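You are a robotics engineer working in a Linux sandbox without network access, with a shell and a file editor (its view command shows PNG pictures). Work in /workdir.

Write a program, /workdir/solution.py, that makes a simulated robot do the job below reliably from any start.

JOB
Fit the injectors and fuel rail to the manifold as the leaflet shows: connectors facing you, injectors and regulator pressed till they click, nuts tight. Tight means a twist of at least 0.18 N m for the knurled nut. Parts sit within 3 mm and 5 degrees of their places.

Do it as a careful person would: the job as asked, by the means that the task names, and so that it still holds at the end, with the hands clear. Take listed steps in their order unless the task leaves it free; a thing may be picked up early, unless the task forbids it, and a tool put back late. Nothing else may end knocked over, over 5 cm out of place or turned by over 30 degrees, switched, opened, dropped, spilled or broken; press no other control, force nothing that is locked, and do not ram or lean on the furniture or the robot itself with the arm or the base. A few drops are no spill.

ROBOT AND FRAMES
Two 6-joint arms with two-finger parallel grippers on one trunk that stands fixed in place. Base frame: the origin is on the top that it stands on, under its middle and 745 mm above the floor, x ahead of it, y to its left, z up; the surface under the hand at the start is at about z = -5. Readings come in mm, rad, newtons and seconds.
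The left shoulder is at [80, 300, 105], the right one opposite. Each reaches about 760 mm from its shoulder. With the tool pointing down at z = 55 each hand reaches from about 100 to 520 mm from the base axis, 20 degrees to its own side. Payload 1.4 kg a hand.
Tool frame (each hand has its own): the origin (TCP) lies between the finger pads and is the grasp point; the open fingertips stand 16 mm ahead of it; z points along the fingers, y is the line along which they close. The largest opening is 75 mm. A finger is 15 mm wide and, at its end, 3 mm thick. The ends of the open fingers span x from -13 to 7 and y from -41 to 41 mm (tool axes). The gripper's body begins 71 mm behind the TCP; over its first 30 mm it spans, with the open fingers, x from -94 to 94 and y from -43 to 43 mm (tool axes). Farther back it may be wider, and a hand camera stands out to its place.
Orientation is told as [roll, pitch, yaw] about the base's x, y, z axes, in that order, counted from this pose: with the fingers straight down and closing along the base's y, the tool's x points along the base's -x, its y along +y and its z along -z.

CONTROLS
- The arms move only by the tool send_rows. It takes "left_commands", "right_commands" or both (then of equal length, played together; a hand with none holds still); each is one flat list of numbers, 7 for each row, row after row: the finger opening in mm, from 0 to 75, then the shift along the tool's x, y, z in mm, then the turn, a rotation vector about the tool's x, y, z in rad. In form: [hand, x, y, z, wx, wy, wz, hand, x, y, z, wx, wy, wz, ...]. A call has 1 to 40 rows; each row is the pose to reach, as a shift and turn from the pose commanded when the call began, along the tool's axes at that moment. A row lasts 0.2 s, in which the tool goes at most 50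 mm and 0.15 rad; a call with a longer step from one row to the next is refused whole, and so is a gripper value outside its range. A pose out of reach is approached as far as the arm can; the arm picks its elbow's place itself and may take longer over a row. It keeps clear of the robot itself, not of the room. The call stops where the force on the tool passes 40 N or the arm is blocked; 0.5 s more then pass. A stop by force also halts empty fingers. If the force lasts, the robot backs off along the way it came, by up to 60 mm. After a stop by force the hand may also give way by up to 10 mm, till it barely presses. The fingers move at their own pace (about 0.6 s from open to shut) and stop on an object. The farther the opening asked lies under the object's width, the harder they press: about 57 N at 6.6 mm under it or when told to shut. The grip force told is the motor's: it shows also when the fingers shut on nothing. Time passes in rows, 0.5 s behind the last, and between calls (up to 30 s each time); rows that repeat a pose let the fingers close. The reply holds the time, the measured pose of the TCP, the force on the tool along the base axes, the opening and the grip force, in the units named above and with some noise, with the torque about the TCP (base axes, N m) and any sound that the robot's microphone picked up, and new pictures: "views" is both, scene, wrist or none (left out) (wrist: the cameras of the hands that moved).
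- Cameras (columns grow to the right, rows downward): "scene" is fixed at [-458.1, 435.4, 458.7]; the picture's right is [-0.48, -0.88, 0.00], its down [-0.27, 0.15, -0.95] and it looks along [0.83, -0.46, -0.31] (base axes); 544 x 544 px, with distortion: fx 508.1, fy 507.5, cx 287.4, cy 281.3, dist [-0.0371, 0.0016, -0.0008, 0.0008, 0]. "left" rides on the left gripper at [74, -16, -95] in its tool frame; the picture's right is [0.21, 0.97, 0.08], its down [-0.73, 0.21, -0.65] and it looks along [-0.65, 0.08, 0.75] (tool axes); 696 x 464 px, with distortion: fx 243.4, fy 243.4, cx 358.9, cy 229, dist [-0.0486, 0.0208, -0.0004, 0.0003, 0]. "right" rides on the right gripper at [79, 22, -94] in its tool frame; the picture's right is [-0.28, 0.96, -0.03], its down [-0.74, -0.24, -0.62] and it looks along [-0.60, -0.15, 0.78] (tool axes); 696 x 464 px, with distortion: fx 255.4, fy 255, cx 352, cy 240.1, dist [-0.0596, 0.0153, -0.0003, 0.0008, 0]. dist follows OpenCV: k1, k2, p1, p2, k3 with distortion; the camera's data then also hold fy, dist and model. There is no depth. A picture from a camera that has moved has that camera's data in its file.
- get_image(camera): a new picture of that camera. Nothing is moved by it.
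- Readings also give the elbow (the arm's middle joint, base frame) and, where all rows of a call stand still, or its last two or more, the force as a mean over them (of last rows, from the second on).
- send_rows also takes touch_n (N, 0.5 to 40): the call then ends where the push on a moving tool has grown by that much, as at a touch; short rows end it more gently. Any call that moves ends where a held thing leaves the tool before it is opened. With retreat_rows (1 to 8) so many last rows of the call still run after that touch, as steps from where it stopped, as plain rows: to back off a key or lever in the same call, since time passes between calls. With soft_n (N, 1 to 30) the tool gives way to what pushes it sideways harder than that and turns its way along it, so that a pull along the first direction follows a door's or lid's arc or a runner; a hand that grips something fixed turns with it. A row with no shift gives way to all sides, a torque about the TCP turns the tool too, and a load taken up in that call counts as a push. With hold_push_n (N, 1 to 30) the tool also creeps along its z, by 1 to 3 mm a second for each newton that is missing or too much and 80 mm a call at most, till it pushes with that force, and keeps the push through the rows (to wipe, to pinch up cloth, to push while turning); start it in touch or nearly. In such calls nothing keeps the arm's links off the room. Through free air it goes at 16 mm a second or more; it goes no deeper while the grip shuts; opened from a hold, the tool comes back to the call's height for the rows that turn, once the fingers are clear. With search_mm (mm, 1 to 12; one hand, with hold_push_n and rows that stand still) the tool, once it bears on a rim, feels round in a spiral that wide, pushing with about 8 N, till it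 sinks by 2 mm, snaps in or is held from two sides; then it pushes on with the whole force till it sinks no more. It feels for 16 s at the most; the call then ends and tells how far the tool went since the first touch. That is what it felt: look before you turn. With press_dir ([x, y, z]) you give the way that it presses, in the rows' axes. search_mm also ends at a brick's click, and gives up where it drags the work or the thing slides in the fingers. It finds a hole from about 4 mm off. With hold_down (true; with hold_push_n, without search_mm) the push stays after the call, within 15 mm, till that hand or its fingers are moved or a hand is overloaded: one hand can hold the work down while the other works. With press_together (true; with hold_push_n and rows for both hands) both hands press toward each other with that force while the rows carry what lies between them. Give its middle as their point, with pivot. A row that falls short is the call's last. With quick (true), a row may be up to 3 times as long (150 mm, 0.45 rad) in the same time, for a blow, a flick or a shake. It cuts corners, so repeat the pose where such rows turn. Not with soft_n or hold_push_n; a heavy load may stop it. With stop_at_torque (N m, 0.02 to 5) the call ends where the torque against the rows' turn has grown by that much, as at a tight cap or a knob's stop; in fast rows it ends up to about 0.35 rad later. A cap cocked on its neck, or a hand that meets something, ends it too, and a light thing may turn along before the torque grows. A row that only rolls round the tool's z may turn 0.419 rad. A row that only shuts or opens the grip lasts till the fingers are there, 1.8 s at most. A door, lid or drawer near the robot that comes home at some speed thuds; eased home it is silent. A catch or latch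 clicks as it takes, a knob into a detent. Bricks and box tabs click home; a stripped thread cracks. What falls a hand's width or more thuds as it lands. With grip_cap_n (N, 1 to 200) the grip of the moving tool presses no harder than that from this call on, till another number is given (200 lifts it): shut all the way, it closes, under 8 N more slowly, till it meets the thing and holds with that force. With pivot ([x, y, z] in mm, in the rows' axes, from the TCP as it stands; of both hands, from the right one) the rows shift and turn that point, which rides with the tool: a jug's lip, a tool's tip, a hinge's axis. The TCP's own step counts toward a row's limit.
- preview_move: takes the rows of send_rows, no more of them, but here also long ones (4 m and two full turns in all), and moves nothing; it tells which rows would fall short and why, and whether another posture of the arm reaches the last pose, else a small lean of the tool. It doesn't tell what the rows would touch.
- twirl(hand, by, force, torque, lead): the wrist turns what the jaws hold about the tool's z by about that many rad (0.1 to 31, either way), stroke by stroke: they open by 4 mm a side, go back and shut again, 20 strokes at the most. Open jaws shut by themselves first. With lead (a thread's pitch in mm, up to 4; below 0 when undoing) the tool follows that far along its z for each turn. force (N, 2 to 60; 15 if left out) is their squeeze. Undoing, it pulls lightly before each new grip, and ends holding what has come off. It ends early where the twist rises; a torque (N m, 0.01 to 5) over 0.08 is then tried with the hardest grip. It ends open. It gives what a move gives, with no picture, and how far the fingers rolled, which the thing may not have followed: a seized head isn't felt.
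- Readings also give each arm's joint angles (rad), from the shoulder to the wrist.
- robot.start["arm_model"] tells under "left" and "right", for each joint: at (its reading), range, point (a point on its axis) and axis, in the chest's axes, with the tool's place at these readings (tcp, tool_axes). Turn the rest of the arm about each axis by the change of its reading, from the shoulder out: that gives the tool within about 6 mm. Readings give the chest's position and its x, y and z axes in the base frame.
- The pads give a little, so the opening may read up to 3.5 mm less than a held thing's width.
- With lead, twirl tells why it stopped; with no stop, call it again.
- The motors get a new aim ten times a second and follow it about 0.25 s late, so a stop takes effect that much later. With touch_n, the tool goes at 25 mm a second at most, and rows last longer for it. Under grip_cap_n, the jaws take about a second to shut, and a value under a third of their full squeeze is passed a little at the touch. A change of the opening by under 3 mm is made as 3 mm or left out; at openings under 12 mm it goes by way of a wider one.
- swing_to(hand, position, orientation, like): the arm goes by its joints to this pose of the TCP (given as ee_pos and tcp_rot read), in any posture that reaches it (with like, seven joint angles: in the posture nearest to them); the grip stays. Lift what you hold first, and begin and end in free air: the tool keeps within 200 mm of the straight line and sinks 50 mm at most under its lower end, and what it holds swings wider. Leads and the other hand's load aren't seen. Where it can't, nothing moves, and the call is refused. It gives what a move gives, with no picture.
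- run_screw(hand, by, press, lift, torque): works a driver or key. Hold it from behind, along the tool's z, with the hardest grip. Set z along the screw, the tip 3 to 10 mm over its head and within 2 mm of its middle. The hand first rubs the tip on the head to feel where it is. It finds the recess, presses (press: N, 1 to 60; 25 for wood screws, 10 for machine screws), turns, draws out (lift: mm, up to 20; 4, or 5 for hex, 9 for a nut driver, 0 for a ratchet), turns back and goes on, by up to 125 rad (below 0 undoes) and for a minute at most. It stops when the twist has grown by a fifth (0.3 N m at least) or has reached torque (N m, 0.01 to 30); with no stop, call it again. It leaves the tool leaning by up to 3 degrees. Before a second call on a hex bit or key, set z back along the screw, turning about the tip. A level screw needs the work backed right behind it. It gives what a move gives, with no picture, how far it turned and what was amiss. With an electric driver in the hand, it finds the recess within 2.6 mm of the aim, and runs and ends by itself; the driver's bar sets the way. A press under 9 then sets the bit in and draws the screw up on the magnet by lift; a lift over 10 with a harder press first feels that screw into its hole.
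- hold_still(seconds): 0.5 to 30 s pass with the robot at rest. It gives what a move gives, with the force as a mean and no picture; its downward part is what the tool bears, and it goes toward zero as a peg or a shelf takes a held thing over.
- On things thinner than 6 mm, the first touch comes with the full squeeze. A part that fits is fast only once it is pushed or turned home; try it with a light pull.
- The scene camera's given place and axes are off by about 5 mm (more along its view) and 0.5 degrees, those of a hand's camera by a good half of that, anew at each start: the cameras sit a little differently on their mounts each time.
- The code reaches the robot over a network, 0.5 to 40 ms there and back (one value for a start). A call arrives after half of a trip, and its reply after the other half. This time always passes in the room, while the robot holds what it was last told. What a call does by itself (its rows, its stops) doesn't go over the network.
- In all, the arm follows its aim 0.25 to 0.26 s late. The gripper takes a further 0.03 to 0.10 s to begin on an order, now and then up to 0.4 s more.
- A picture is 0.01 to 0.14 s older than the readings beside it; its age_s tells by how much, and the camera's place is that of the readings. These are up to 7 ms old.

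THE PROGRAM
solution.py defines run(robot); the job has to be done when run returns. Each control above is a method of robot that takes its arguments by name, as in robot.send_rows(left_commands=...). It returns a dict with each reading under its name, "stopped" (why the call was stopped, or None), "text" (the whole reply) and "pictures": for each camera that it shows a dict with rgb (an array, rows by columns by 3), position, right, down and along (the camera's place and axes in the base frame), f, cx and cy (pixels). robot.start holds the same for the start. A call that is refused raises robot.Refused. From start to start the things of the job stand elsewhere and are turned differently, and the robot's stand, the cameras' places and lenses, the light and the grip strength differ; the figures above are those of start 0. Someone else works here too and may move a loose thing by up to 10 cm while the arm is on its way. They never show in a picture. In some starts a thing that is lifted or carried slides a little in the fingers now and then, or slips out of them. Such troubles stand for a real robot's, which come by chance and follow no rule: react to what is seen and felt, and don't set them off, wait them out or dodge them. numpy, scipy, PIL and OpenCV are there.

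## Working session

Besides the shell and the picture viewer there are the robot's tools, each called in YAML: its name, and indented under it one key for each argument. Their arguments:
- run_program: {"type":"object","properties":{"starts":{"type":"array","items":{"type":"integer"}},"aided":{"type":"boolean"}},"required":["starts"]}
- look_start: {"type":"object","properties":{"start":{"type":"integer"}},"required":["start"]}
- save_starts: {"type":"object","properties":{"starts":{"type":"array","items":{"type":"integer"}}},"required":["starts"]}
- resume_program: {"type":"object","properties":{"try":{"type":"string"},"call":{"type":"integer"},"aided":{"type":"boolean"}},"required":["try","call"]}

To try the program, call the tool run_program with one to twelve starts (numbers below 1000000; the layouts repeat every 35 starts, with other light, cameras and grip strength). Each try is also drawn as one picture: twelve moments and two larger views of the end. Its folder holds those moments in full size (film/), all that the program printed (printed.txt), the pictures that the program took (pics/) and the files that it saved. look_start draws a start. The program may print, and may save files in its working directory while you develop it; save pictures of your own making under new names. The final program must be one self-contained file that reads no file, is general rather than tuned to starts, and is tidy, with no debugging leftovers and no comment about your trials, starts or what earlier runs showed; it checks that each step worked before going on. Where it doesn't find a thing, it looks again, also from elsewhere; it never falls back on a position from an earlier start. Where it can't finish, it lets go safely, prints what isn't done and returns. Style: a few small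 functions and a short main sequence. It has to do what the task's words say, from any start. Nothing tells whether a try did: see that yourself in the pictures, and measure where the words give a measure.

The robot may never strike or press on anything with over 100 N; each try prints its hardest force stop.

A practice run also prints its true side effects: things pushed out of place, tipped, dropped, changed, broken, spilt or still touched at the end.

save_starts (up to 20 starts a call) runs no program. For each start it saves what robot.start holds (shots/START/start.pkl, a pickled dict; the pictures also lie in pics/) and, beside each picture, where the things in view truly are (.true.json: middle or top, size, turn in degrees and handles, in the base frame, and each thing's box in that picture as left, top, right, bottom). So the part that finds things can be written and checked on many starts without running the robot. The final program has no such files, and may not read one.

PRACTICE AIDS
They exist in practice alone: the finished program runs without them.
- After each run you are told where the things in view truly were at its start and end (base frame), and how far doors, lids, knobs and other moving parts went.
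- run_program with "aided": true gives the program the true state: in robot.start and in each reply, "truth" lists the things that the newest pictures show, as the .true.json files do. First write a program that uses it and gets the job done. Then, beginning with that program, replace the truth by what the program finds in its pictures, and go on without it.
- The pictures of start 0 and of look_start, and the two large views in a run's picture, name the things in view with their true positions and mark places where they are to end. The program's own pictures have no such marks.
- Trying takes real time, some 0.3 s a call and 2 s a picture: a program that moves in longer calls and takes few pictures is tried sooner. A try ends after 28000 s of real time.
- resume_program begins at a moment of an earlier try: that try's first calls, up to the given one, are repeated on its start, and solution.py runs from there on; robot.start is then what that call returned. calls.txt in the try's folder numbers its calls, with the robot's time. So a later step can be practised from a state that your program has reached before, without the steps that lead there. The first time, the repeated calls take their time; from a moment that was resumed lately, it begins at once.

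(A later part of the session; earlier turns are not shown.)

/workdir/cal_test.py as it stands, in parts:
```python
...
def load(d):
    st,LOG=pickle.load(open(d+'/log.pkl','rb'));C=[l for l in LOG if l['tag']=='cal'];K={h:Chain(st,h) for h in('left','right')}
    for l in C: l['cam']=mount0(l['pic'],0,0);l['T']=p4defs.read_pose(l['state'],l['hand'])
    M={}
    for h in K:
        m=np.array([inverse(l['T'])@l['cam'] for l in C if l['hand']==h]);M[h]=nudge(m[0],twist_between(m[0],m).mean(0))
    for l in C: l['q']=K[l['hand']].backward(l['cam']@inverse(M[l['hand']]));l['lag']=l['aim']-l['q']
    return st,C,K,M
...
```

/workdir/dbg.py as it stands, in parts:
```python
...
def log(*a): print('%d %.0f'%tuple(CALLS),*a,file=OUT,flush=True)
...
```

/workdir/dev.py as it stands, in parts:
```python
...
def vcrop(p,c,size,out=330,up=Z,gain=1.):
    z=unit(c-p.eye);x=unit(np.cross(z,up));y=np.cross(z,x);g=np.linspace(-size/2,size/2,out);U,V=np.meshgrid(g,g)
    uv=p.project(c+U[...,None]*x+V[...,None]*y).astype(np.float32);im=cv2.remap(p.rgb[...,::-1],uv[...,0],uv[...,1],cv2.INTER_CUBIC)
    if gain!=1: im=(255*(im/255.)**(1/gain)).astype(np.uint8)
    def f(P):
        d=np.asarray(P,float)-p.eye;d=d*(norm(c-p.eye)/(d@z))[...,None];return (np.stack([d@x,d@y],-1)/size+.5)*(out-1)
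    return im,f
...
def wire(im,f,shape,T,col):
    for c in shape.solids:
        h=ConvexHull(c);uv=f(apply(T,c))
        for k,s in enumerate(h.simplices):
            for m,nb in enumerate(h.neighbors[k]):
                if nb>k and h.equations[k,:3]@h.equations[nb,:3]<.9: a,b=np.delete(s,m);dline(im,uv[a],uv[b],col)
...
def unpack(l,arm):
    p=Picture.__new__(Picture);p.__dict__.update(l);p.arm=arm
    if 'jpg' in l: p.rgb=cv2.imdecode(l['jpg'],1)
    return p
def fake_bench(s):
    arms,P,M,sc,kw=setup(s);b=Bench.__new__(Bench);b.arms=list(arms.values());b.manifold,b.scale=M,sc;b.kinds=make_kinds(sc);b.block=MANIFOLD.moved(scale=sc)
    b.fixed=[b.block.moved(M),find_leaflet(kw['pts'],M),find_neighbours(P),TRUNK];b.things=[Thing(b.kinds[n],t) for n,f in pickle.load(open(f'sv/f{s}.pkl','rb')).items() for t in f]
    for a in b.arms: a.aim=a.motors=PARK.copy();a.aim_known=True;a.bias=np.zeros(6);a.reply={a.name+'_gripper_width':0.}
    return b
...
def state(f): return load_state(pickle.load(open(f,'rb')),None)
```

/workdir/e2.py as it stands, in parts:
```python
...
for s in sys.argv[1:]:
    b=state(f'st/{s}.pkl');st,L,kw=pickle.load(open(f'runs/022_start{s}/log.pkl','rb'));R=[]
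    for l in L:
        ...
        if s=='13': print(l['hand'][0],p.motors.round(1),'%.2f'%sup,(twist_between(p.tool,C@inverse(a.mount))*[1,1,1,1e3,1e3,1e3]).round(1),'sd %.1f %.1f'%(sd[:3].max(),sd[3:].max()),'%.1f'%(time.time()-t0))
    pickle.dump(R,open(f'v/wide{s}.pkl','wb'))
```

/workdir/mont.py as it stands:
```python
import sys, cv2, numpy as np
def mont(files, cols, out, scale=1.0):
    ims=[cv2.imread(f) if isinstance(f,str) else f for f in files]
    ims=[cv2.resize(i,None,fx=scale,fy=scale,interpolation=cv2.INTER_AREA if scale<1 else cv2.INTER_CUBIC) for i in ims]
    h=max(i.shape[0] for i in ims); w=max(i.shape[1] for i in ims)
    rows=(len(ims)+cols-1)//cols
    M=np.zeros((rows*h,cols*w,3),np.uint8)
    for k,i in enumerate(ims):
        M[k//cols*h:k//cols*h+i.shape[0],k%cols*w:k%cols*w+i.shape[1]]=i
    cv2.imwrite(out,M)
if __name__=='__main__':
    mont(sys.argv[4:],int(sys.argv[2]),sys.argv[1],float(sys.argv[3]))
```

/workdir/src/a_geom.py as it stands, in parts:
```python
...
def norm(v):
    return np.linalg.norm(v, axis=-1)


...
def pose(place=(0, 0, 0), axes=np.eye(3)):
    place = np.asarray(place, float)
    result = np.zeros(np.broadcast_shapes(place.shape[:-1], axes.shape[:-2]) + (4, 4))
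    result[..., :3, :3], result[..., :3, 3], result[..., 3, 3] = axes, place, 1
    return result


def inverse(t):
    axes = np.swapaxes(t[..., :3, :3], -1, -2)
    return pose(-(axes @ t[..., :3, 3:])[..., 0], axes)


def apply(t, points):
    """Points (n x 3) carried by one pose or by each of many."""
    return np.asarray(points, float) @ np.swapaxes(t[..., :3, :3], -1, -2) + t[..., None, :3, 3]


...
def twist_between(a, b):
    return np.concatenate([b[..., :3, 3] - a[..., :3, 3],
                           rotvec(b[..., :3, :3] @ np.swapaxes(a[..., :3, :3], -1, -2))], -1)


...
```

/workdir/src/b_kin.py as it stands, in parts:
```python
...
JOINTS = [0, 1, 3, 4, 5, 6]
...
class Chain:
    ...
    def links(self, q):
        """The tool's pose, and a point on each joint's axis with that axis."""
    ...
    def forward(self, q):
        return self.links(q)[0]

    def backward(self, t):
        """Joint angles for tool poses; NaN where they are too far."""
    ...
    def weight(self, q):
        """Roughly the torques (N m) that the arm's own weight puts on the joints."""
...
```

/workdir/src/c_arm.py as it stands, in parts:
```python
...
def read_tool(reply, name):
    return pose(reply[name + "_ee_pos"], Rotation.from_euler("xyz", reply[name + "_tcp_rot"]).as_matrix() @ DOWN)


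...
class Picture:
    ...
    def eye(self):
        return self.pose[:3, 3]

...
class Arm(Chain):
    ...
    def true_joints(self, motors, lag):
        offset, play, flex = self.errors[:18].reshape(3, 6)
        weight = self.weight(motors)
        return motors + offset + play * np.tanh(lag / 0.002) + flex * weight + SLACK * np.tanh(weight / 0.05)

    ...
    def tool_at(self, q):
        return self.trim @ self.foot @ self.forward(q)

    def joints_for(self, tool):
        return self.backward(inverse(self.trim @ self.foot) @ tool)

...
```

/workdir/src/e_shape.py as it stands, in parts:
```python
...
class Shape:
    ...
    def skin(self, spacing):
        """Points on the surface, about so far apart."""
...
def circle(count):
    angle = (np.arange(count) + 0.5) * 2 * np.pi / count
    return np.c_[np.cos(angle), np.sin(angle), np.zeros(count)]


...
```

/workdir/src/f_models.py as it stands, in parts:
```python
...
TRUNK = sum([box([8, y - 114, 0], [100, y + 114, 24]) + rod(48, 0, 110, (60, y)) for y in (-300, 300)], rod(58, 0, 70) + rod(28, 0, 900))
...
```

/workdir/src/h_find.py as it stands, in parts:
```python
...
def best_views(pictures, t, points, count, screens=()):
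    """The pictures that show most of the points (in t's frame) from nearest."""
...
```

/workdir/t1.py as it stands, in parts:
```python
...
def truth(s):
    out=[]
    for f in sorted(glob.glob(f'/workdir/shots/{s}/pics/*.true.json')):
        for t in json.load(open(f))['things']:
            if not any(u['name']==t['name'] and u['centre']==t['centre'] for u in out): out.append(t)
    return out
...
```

View /workdir/v/a.png

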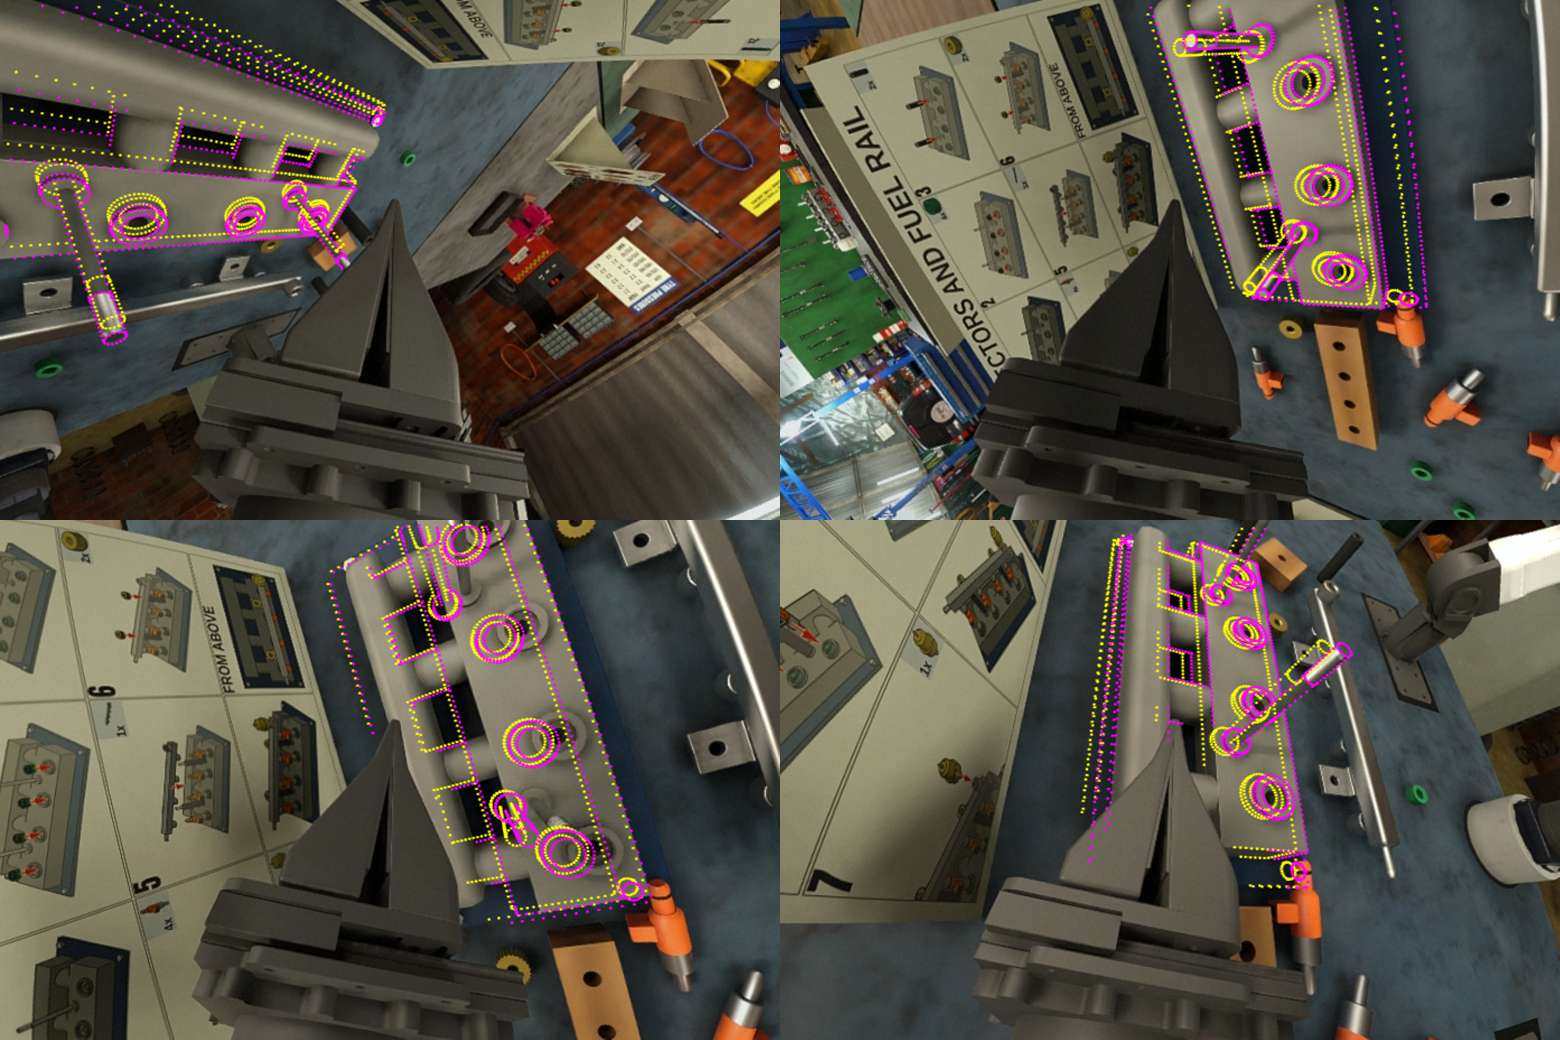

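```bash
cd /workdir && cat > e1.py <<'E'
from dev import *
for s in (13,):
  b=state(f'st/{s}.pkl');R=pickle.load(open(f'v/wide{s}.pkl','rb'))
  for a in b.arms: print(a.errors[:18]*1e3,a.errors[18:]*np.tile(np.repeat([1,1e3],3),2))
  for h,m,lag,C,H,sup in R[:22]:
    a=b.arms[h=='right'];T=a.tool_at(a.true_joints(m,lag));Tm=C@inverse(a.mount);e=twist_between(T,Tm);d=twist_between(a.forward(m),a.forward(a.true_joints(m,lag)))
    print(m.round(1),'model',d[:3].round(),'%.0f'%norm(d[:3]),'resid',e[:3].round(1),'dq',((a.joints_for(Tm)-a.true_joints(m,lag))*1e3).round(),'lag',(lag*1e3).round())
E
python3 e1.py
```

```text
[  49.58    0.74    0.99 -108.28  -11.01   20.13   -2.39   -0.16    0.08   -0.16   -0.34   -0.86    0.      0.8     1.08    2.84   13.21    0.  ] [ 1.79 -0.74  0.79  4.09  1.89 -0.12 -0.99 -0.77  2.48 -1.09 -0.09  0.  ]
[-56.04   1.08   5.91  28.85  14.4  -51.93  -2.96  -1.23  -0.06  -1.19  -0.17  -1.43   0.     0.69   0.63   5.25  10.95   0.  ] [-3.42  0.27  3.99 -0.16  2.69 -1.06  0.99  0.77 -2.48 -0.4   0.09  0.  ]
[0.5 0.1 1.7 0.9 1.  1.5] model [  2. -22.   5.] 23 resid [ 3.  -1.3  0.8] dq [ -1.  17. -26.  18.   0.   4.] lag [  1.  13. -13.  -9. -13.   8.]
[ 1.1 -0.   1.8  1.   1.9  1.2] model [ -6. -31.   5.] 32 resid [-2.3 -1.5 -0.5] dq [12.  5. -5.  7. 10. 12.] lag [  5. -10.  -5.  13.   6.  -7.]
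[1.1 0.3 1.8 0.1 2.1 1.9] model [-20. -27.  15.] 37 resid [-0.1 -1.7 -1. ] dq [  3.   8. -10.   8.   5.   5.] lag [ -5.  13.  11. -16.   2.  10.]
[ 1.3  0.4  2.2 -0.8  2.6  1.7] model [-23. -14.  16.] 32 resid [-0.2 -1.8 -3.1] dq [ 3. 13. -9. -0.  7. -0.] lag [  2.   7.  12. -10.   9.  -3.]
[ 1.1 -0.1  2.7 -0.7  2.1  1.9] model [-18. -16.  21.] 32 resid [-0.4 -0.9 -1.9] dq [ 6.  6. -4.  5. 10.  6.] lag [-8. -0. 19. -4. -9. 12.]
[ 0.5 -0.2  2.5 -0.   1.1  1.9] model [ -5. -19.  15.] 25 resid [ 0.5 -0.8  0.7] dq [ 3.  1. -8. 11.  5.  2.] lag [ -6. -12. -13.  21.  -9.  -2.]
[ 0.4  0.2  2.3 -0.4  0.5  1.9] model [-14. -16.   9.] 23 resid [0.6 0.4 1.4] dq [-1. -7. -5. 21.  4. -7.] lag [ -8.   5.  -5. -15. -12.  -2.]
[ 0.6  0.   2.7 -0.8  1.3 -2. ] model [-12. -18.  20.] 30 resid [ 2.8  0.2 -2.7] dq [ -8.  17.  -5.  -9. -10.   2.] lag [  1.   2.  10. -10.  -3.  -3.]
[ 1.  -0.4  2.6 -0.2  1.6 -2. ] model [-11. -19.  18.] 28 resid [ 1.3  0.4 -0.8] dq [-7.  2. -4.  8. -7. -1.] lag [ 11.  -5. -18.  12.  11.  14.]
[ 1.2  0.1  2.3 -0.3  2.5 -1.5] model [-11. -21.   6.] 25 resid [ 0.2 -0.1 -0.6] dq [-1.  1. -2.  7. -1. -2.] lag [  3.   9. -21.   1.   5.  16.]
[ 1.1  0.2  1.9  0.4  1.8 -2. ] model [-16. -28.  11.] 34 resid [ 0.6 -0.3 -0.9] dq [-1.  5. -5.  5.  0. -1.] lag [ -6.   9. -18.  16. -10.  -4.]
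[ 1.3  0.5  1.6  0.7  2.1 -1.2] model [-16. -29.  -1.] 33 resid [-0.7  0.2  0.2] dq [  3.   8. -15.  21.   6.   7.] lag [  5.  12. -12.   5.   7.   5.]
[ 0.9  0.4  1.1  1.4  1.5 -1.7] model [ -3. -35.   2.] 35 resid [-0.8 -0.1 -0. ] dq [ 3. -2.  3. -1.  4.  2.] lag [ -5. -21.   3.  -2. -14. -10.]
[ 0.7  0.7  0.8  1.   1.2 -1.9] model [ -8. -35.   9.] 37 resid [ 7.3  0.  -4.6] dq [-10.  38. -52.  22.  -8.  -8.] lag [ -7.  18. -25.  -3. -17.  -7.]
[ 1.3  0.8  0.5  1.5  2.5 -1. ] model [-16. -31.  -5.] 35 resid [ 0.8 -0.7 -1. ] dq [ -2.  32. -58.  37.  -3.   2.] lag [ 1. -3. 18. -7.  5. -1.]
[0.8 0.7 0.5 1.5 1.6 1.6] model [ -8. -35.   7.] 37 resid [12.7 -3.4 -6.8] dq [-15.  nan  nan  nan  -5. -14.] lag [ -8. -11.   1.  -4.  -7.   3.]
[0.5 1.1 0.3 1.5 0.9 1.5] model [ -5. -30.   0.] 30 resid [ 5.7 -0.6 -3. ] dq [-10.  nan  nan  nan -25.   3.] lag [ -2.  -0.  22. -14.  -7.  -1.]
[0.2 0.9 1.1 1.2 0.3 1.8] model [ -6. -25.  -4.] 26 resid [ 9.2 -1.6 -3.2] dq [  -2.   61. -103.   63.    1.  -14.] lag [ -3. -13.  -1.   7. -11.   1.]
[0.4 0.6 1.1 1.1 0.9 1.8] model [  1. -26.   3.] 26 resid [ 1.9 -1.5  0.6] dq [  3.  10. -20.   8.   7.   2.] lag [  8. -10.  -6.  14.  12.   1.]
[1.3 0.5 1.1 1.5 2.2 1.8] model [-14. -33.  -1.] 36 resid [-1.4 -1.9 -1.9] dq [  7.  14. -14.  11.   8.  12.] lag [  4.  15. -14.  11.  12.   9.]
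[ 0.5  0.3  1.6  0.6  1.1 -2. ] model [ -3. -31.  12.] 33 resid [1.1 0.1 0.6] dq [-1.  3. -7.  5.  0. -4.] lag [ -6.  16.   0. -11. -14.  -7.]
[ 0.6 -0.1  1.9  0.8  1.1 -1.9] model [  4. -26.   9.] 28 resid [0.8 0.1 0. ] dq [-2.  2. -2.  1. -2. -1.] lag [ 4. -6.  0. 16.  2. 10.]
```

```bash
cd /workdir && cat >> dev.py <<'E'
def to_truth(b,s):
    from t1 import truth
    A=[];B=[];T=truth(s)
    for th in b.things:
        if th.kind.name in('seal','nut','spacer'):
            c=apply(th.pose,[(th.kind.skin.min(0)+th.kind.skin.max(0))/2])[0];L=[t['centre'] for t in T if th.kind.name in t['name']]
            u=min(L,key=lambda u:norm(u-c))
            if norm(u-c)<45: A.append(c);B.append(u)
    A=np.array(A);B=np.array(B);R=Rotation.align_vectors(B-B.mean(0),A-A.mean(0))[0].as_matrix();W=pose(B.mean(0)-R@A.mean(0),R);return W,apply(W,A)-B
E
cat > e1.py <<'E'
from dev import *
for s in (13,):
  b=state(f'st/{s}.pkl');R=pickle.load(open(f'v/wide{s}.pkl','rb'));W,r=to_truth(b,s);print(twist_between(np.eye(4),W)*[1,1,1,1e3,1e3,1e3],r.round(1).tolist())
  for h,m,lag,C,H,sup in R[:22]+R[22::2]:
    a=b.arms[h=='right'];Tm=W@C@inverse(a.mount);d=twist_between(a.forward(m),Tm)
    print(h[0],m.round(1),a.forward(m)[:3,3].round(),'err',d[:3].round(1),(d[3:]*1e3).round())
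E
python3 e1.py
```

```text
[-7.71 -1.   -0.36 -0.56  0.99 55.68] [[0.0, 1.0, 0.2], [-0.8, 0.2, -0.6], [0.3, -1.0, 0.1], [-0.0, 1.8, 0.3], [-0.1, -0.6, -0.7], [0.4, 0.2, -0.3], [-0.1, -0.8, 0.3], [0.3, -0.7, 0.6]]
l [0.5 0.1 1.7 0.9 1.  1.5] [335.  25. 187.] err [-6.8 -6.8 14.2] [-43. -71.  23.]
l [ 1.1 -0.   1.8  1.   1.9  1.2] [240.  10. 147.] err [-17.5 -21.6  11.7] [-93. -45.  23.]
l [1.1 0.3 1.8 0.1 2.1 1.9] [ 357. -148.  158.] err [-22.  -11.5  22.5] [-95. -38.   3.]
l [ 1.3  0.4  2.2 -0.8  2.6  1.7] [ 299. -158.  129.] err [-24.5  -2.6  20.4] [-103.  -27.   -0.]
l [ 1.1 -0.1  2.7 -0.7  2.1  1.9] [271. -46. 116.] err [-25.7  -4.8  26.2] [-96. -34.   1.]
l [ 0.5 -0.2  2.5 -0.   1.1  1.9] [305.  29. 102.] err [-15.7  -5.6  23.1] [-56. -73.  12.]
l [ 0.4  0.2  2.3 -0.4  0.5  1.9] [338. -11. 160.] err [-22.7   0.7  18.3] [-36. -74.   6.]
l [ 0.6  0.   2.7 -0.8  1.3 -2. ] [400.  37. 139.] err [-22.    1.6  26.1] [-67. -65.   1.]
l [ 1.  -0.4  2.6 -0.2  1.6 -2. ] [296.   8. 144.] err [-20.5  -4.5  24.9] [-86. -39.   6.]
l [ 1.2  0.1  2.3 -0.3  2.5 -1.5] [352.  40. 154.] err [-22.7  -4.5  14. ] [-98. -38.  -1.]
l [ 1.1  0.2  1.9  0.4  1.8 -2. ] [322. -89. 140.] err [-20.1 -13.2  17.6] [-91. -31.  10.]
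l [ 1.3  0.5  1.6  0.7  2.1 -1.2] [300. -84.  91.] err [-21.1 -14.7   6.8] [-93. -20.  21.]
l [ 0.9  0.4  1.1  1.4  1.5 -1.7] [357.  -1. 180.] err [-13.  -17.1  10. ] [-75. -63.  21.]
l [ 0.7  0.7  0.8  1.   1.2 -1.9] [506. -95. 180.] err [-5.5 -9.2 14.1] [-61. -59.  13.]
l [ 1.3  0.8  0.5  1.5  2.5 -1. ] [347. -85. 266.] err [-21.1 -15.1   2.5] [-100.  -20.   13.]
l [0.8 0.7 0.5 1.5 1.6 1.6] [ 383. -107.  229.] err [  0.5 -19.    9.1] [-67. -53.  15.]
l [0.5 1.1 0.3 1.5 0.9 1.5] [446. -82. 174.] err [-4.2 -7.7  6.7] [-63. -52.  21.]
l [0.2 0.9 1.1 1.2 0.3 1.8] [490.  24. 125.] err [-7.1 -0.8  2.3] [-16. -77.   8.]
l [0.4 0.6 1.1 1.1 0.9 1.8] [447.  -5. 185.] err [-6.5 -4.7 12.8] [-35. -85.  23.]
l [1.3 0.5 1.1 1.5 2.2 1.8] [247. -78. 165.] err [-20.5 -24.1   3.8] [-100.  -30.   24.]
l [ 0.5  0.3  1.6  0.6  1.1 -2. ] [478.   5. 170.] err [-12.4  -6.1  21.9] [-53. -75.  11.]
l [ 0.6 -0.1  1.9  0.8  1.1 -1.9] [355.  66. 138.] err [-8.4 -7.8 17.3] [-58. -76.  20.]
r [ 0.1 -0.4  2.   1.1  1.1 -1.8] [ 335. -249.  171.] err [ 1.5 -0.5 -3.7] [-39.   8.  34.]
r [ 1.2 -0.4  2.2  1.   2.2 -0.9] [ 256. -156.  166.] err [ 9.  -4.   1.4] [-76.  11.  38.]
r [ 1.4  0.4  1.9  1.4  2.3 -0.8] [223. -84. 104.] err [10.5 -0.7  3.4] [-65.   4.  38.]
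r [1.2 0.2 1.3 1.4 2.4 1.6] [276. -11. 222.] err [ 4.3 -7.4 -1.8] [-79.   5.  35.]
r [ 0.8 -0.2  1.6  1.4  2.1 -0. ] [ 282. -174.  246.] err [ 5.6 -5.3  0.8] [-70.  25.  35.]
r [ 0.6 -0.4  2.3  0.3  1.3  0.2] [308. -77. 150.] err [ 3.3 -4.1 -9.8] [-59. -14.  19.]
r [-0.2 -0.1  2.2  0.7  0.4  0.1] [ 316. -194.  153.] err [ 1.1  3.5 -5.7] [-24. -13.  12.]
r [-0.2  0.7  1.2  1.4  0.6  1. ] [ 474. -220.  139.] err [ 0.9  1.5 -1.9] [-10. -17.  29.]
r [0.4 0.5 0.9 1.4 1.2 1.2] [431. -55. 233.] err [ 1.1 -4.3 -4. ] [-37.   1.  38.]
r [ 0.9 -0.1  2.5 -0.1  2.2 -1.6] [ 374. -121.  114.] err [ 5.9 -3.1 -3.6] [-85.   8.  18.]
r [-0.3 -0.4  2.4 -0.1  0.3  1.7] [ 349. -216.  251.] err [ 6.8  4.7 -6.5] [-24.  -2.  -8.]
```

```bash
cd /workdir && cat > e1.py <<'E'
from dev import *
s=13;b=state(f'st/{s}.pkl');W,_=to_truth(b,s);L=pickle.load(open(f'runs/022_start{s}/log.pkl','rb'))[1]+pickle.load(open(f'runs/016_start{s}/log.pkl','rb'))[1]
P=[unpack(l,b.arms[l['hand']=='right']) for l in L];ims=[]
for c in ([60,300,10],[60,-300,10],[0,0,30]):
    for p in best_views(P,pose(c),60*circle(8),2):
        im,f=vcrop(p,np.array(c,float),320,390,up=Z+.01*X,gain=1.4);wire(im,f,TRUNK,inverse(W),(0,255,255));wire(im,f,TRUNK,np.eye(4),(255,0,255));ims.append(im)
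mont(ims,3,'v/a.png')
for s in (0,2,3,4,5,6,7,8,9,10,11,12):
    b=fake_bench(s);W,r=to_truth(b,s)
    for a in b.arms:
        q=np.array([0,.44,1.3,1.41,1.57,0]);d=twist_between(a.forward(q),W@a.tool_at(a.true_joints(q,0)));o=a.errors[:6]*1e3;o[0]+=a.side*1e3*twist_between(np.eye(4),W)[5]
        print(s,a.name[0],'off',o.round(),'foot',(apply(W@a.foot,[a.base])[0]-a.base).round(),'home err',d[:3].round(),(d[3:]*1e3).round())
E
python3 e1.py
```

```text
0 l off [ -9.   5.  -1.  -6. -27.  18.] foot [-1.  3. -1.] home err [-0.  0.  0.] [-24.  -7.  28.]
0 r off [-11.  10.   0.  49. -28.  22.] foot [12. -1. -4.] home err [0. 1. 0.] [ 28.  47. -33.]
2 l off [ -6.  -1.   1.   6. -28.  29.] foot [ 1.  4. -3.] home err [-0. -0. -0.] [-25.  -2.  35.]
2 r off [ 13.   8.   3.  38.  37. -21.] foot [10.  3. -2.] home err [-0. -1.  1.] [-35.  36.  35.]
3 l off [  1.  -0.  -2.  22.  -0. -14.] foot [ 5. -0. -3.] home err [-0.  0.  1.] [  1.  12. -15.]
3 r off [ 4.  3. -0. -1. 16. -7.] foot [ 0.  1. -1.] home err [-0. -0.  0.] [-14.  -3.  11.]
4 l off [  4.  -1.  -4. -80.  62.  94.] foot [-20.  -4.   2.] home err [-0.  1.  2.] [ 53. -90.  92.]
4 r off [ -1.   9. -12.  28.  -5.  -6.] foot [ 4. -0. -3.] home err [-1. -0.  2.] [ 7. 13.  5.]
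5 l off [  6.   2. -17.  60.   6. -44.] foot [11. -0. -8.] home err [-0.  1.  1.] [  7.  40. -50.]
5 r off [-15.   4.  -3.   2. -43.  -6.] foot [ 0. -2. -2.] home err [-0. -0.  1.] [40. -7. -9.]
6 l off [-14.   9. -13.  -1. -52.  53.] foot [-3.  6. -1.] home err [-0. -1.  4.] [-44. -17.  67.]
6 r off [  5.   5.  -5.  48.  26. -18.] foot [10.  3. -6.] home err [-0. -1.  0.] [-18.  36.  25.]
7 l off [ 12.  -5. -19.  54.  36.  55.] foot [10.  3. -3.] home err [1. 2. 2.] [35. 41. 42.]
7 r off [-13.   3. -12.  63. -44. -20.] foot [13. -4. -4.] home err [ 0. -1.  2.] [43. 51.  6.]
8 l off [ 21.  10.  -6.  23.  66. -37.] foot [ 5. -4.  2.] home err [1. 2. 1.] [ 62.  29. -59.]
8 r off [-13.  10.  -5.  27. -52.  -5.] foot [ 6. -4.  2.] home err [1. 0. 2.] [ 52.  32. -10.]
9 l off [  1.  10.  -5. -11.   7.  49.] foot [-4.  2. -1.] home err [-0.  0.  1.] [ 10. -20.  48.]
9 r off [ -8.  -4.   6. -36. -31.  19.] foot [-7. -3.  1.] home err [-0.  0.  0.] [ 32. -36. -27.]
10 l off [-11.   1. -14.  46. -35. -57.] foot [ 7. -0. -8.] home err [-1. -0.  0.] [-36.  23. -45.]
10 r off [  3.   9. -12.  32.  13.  13.] foot [ 5.  0. -6.] home err [-1.  0.  1.] [-14.  13.  -9.]
11 l off [  7.  -5.   1. -55.  17.  23.] foot [-12.   1.  -0.] home err [0. 1. 0.] [ 15. -61.  16.]
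11 r off [-22.   1.   9. -50. -88.  34.] foot [-10.  -7.   1.] home err [-1.  2.  2.] [ 73. -51. -54.]
12 l off [ 7.  9. -8. 49.  2.  6.] foot [10.  1. -5.] home err [-0. -1.  2.] [ 4. 33. -1.]
12 r off [ 7.  0. -9. 17. 15. 41.] foot [ 1. -2. -4.] home err [-1. -0.  0.] [-13.   2. -34.]
```

View /workdir/v/a.png

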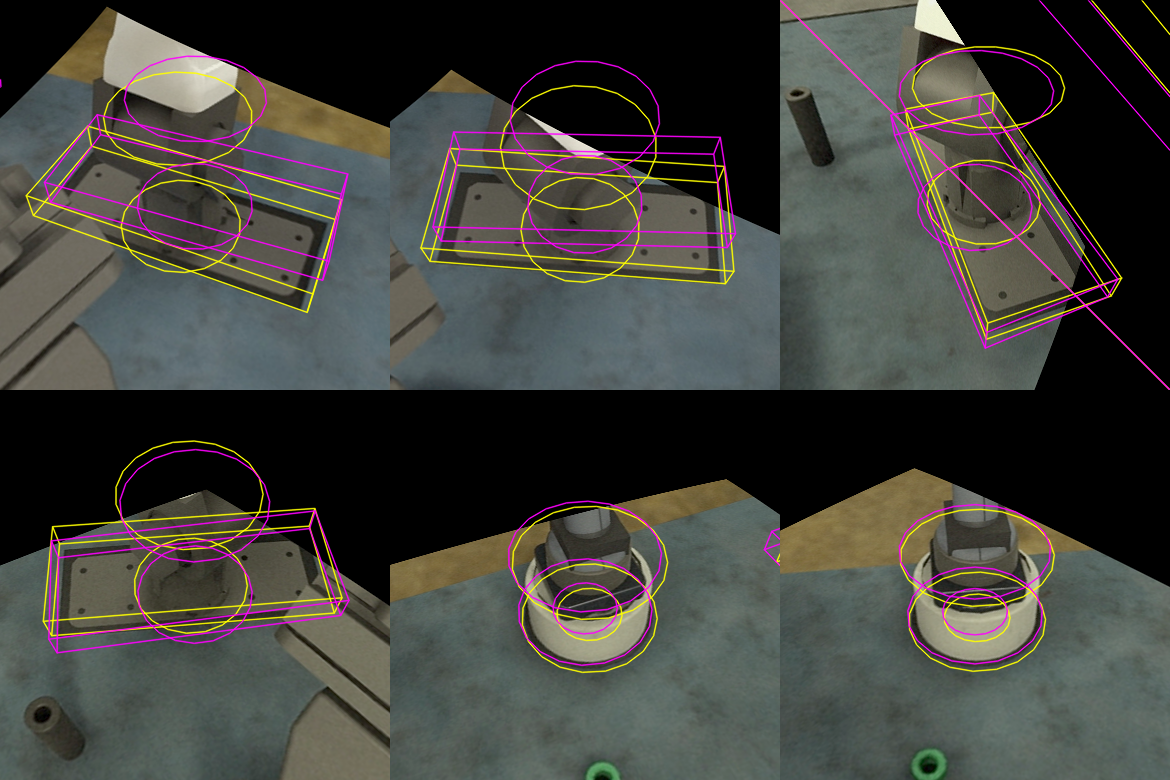

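```bash
cd /workdir && cat > e1.py <<'E'
from dev import *
s=13;b=state(f'st/{s}.pkl');R=pickle.load(open(f'v/wide{s}.pkl','rb'));W,r=to_truth(b,s);a=b.arms[0];st=pickle.load(open(f'runs/022_start{s}/log.pkl','rb'))[0]
print(twist_between(a.forward(np.array(st['left_joint angles'])[JOINTS]),read_tool(st,'left')),st['left_elbow'],a.links(np.array(st['left_joint angles'])[JOINTS])[1][2])
S=state('runs/021_start13/s/0095_state.pkl').arms[0].reply;q=np.array(S['left_joint angles'])[JOINTS];print(q,twist_between(a.forward(q),read_tool(S,'left')),S['left_elbow'],a.links(q)[1][2])
off=a.errors[:6]*[0,1,1,1,1,1]
for h,m,lag,C,H,sup in R[:22]:
    T=W@C@inverse(a.mount);q=a.backward(T);qe=q-off-a.errors[12:18]*a.weight(q);d=twist_between(a.forward(qe),a.forward(m))
    print(m.round(2),'enc',qe.round(2),'dq',((m-qe)*1e3).round(),'c',d[:3].round(1),(d[3:]*1e3).round())
E
python3 e1.py
```

```text
[ 0.02 -0.52 -0.22 -0.    0.   -0.  ] [189.9, 299.1, 344.9] [190.29 298.83 344.86]
[0.95 0.97 0.63 1.11 1.6  0.02] [-0.02  0.18  0.17  0.   -0.    0.  ] [197.9, 106.9, 255.1] [198.24 107.1  254.89]
[0.46 0.1  1.72 0.94 1.   1.52] enc [0.49 0.01 1.78 0.95 1.03 1.56] dq [-30.  90. -60. -10. -26. -40.] c [22.4 -2.5 -7.9] [-10.   4. -11.]
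[ 1.06 -0.02  1.78  1.    1.9   1.19] enc [ 1.15 -0.06  1.79  1.06  1.95  1.28] dq [-90.  40. -11. -59. -56. -92.] c [25.3 -1.6 -6.6] [ -9.  21. -10.]
[1.08 0.27 1.84 0.07 2.1  1.86] enc [1.14 0.23 1.87 0.1  2.17 1.89] dq [-63.  48. -31. -34. -64. -31.] c [25.5 -0.5 -7.1] [-7. 14. -4.]
[ 1.31  0.43  2.19 -0.85  2.55  1.7 ] enc [ 1.38  0.41  2.21 -0.85  2.63  1.7 ] dq [-65.  21. -19.   0. -76.   8.] c [23.7 -0.5 -4.7] [-8. 17. -9.]
[ 1.13 -0.07  2.71 -0.71  2.06  1.92] enc [ 1.23 -0.14  2.73 -0.65  2.17  1.94] dq [-108.   69.  -23.  -61. -114.  -24.] c [25.9 -0.9 -5.4] [-11.  17.  -6.]
[ 0.54 -0.18  2.52 -0.01  1.15  1.9 ] enc [ 0.6  -0.3   2.58  0.04  1.21  1.94] dq [-60. 125. -56. -51. -60. -37.] c [24.6 -1.8 -7.3] [-11.  12.  -7.]
[ 0.44  0.2   2.27 -0.36  0.52  1.91] enc [ 0.47  0.09  2.36 -0.35  0.56  1.92] dq [-30. 114. -89.  -9. -40. -13.] c [25.4 -2.4 -8.2] [-11.  11.  -8.]
[ 0.63  0.01  2.65 -0.85  1.25 -2.01] enc [ 0.67 -0.1   2.72 -0.82  1.31 -2.  ] dq [-47. 101. -68. -29. -55.  -4.] c [22.4 -3.9 -5.4] [-5.  8. -7.]
[ 1.   -0.36  2.61 -0.18  1.57 -1.99] enc [ 1.09 -0.45  2.63 -0.11  1.67 -1.96] dq [-95.  86. -19. -70. -98. -33.] c [23.  -3.7 -7. ] [-11.  15.  -7.]
[ 1.15  0.06  2.35 -0.28  2.53 -1.5 ] enc [ 1.23  0.    2.36 -0.19  2.61 -1.45] dq [-75.  56. -16. -88. -76. -49.] c [24.6 -3.1 -8.9] [-13.  16.  -4.]
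[ 1.13  0.15  1.89  0.42  1.76 -1.99] enc [ 1.2   0.11  1.91  0.45  1.82 -1.94] dq [-69.  45. -24. -31. -58. -45.] c [24.4 -1.9 -7.3] [-8. 16. -2.]
[ 1.29  0.47  1.6   0.71  2.14 -1.23] enc [ 1.35  0.45  1.6   0.78  2.19 -1.15] dq [-59.  19.   3. -71. -41. -71.] c [23.1 -3.2 -8.8] [-13.  17. -10.]
[ 0.86  0.4   1.13  1.4   1.49 -1.68] enc [ 0.92  0.32  1.22  1.38  1.52 -1.62] dq [-59.  82. -85.  12. -34. -57.] c [26.  -2.9 -8. ] [-8. 20. -3.]
[ 0.68  0.73  0.81  0.96  1.16 -1.91] enc [ 0.7   0.63  0.96  0.91  1.18 -1.89] dq [ -23.  100. -149.   58.  -25.  -17.] c [18.6 -3.5 -4.9] [-7.  8. -4.]
[ 1.25  0.78  0.53  1.47  2.46 -0.97] enc [ 1.3   0.8   0.44  1.6   2.49 -0.88] dq [ -52.  -26.   85. -131.  -31.  -84.] c [24.3 -2.3 -8. ] [-10.  10.  -6.]
[0.83 0.74 0.46 1.47 1.61 1.65] enc [0.86 0.68 0.56 1.44 1.63 1.67] dq [ -29.   64. -102.   30.  -28.  -21.] c [13.5  0.1 -1.6] [-16.   7.  -3.]
[0.53 1.05 0.31 1.49 0.91 1.52] enc [0.54 0.81 0.75 1.27 0.91 1.55] dq [ -14.  241. -444.  221.    7.  -33.] c [19.5 -2.3 -5.4] [11. -9. -9.]
[0.23 0.92 1.1  1.16 0.33 1.76] enc [0.24 0.83 1.24 1.09 0.34 1.78] dq [  -5.   92. -138.   69.   -7.  -19.] c [16.5 -1.5 -5.7] [-6.  6. -1.]
[0.39 0.56 1.14 1.14 0.94 1.75] enc [0.41 0.44 1.28 1.09 0.97 1.78] dq [ -19.  117. -138.   47.  -24.  -27.] c [22.9 -3.2 -8.8] [-10.  16. -10.]
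[1.27 0.47 1.12 1.46 2.23 1.77] enc [1.34 0.47 1.1  1.54 2.26 1.87] dq [-69.   1.  17. -82. -28. -97.] c [24.1 -0.7 -5.9] [-9. 22. -8.]
[ 0.53  0.27  1.61  0.56  1.08 -1.97] enc [ 0.56  0.17  1.7   0.55  1.11 -1.95] dq [-32.  99. -89.   8. -34. -21.] c [25.  -3.3 -9.6] [-7. 15. -4.]
[ 0.57 -0.05  1.94  0.82  1.11 -1.94] enc [ 0.61 -0.15  2.    0.82  1.14 -1.89] dq [-44. 100. -64.  -7. -34. -45.] c [23.7 -4.4 -7.6] [-6. 14. -8.]
```

```bash
cd /workdir && wc -l src/* *.py
```

```text
    79 src/a_geom.py
    63 src/b_kin.py
   223 src/c_arm.py
   105 src/d_cal.py
   118 src/e_shape.py
    43 src/f_models.py
    83 src/g_fit.py
   257 src/h_find.py
   100 src/i_move.py
   118 src/j_bench.py
   175 src/k_grip.py
   131 src/l_job.py
    12 a1.py
    10 build.py
    12 c1.py
    56 cal_test.py
     4 d1.py
    18 d2.py
    10 d3.py
    72 dbg.py
    30 design.py
    67 dev.py
     8 e1.py
    11 e2.py
     1 err1.py
    10 f1.py
    34 fitkin.py
     9 g1.py
    14 g2.py
     9 g3.py
    13 g4.py
    35 k1.py
    35 k2.py
    36 kin.py
    17 l1.py
    26 m1.py
    40 m2.py
    20 m3.py
    13 m4.py
    19 m5.py
    12 mont.py
    16 o1.py
    39 oldfit.py
    11 p1.py
     9 p10.py
    17 p11.py
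    25 p2.py
    21 p3.py
    38 p4.py
     2 p4defs.py
     2 p4m.py
    48 p5.py
    22 p6.py
    14 p7.py
    13 p8.py
    18 p9.py
    36 pfit.py
    47 probe_lib.py
    12 recal.py
    77 sfm.py
  1586 solution.py
    12 t1.py
    21 t2.py
    13 tri.py
    18 vis0.py
     9 vw.py
    12 w1.py
  4286 total
```

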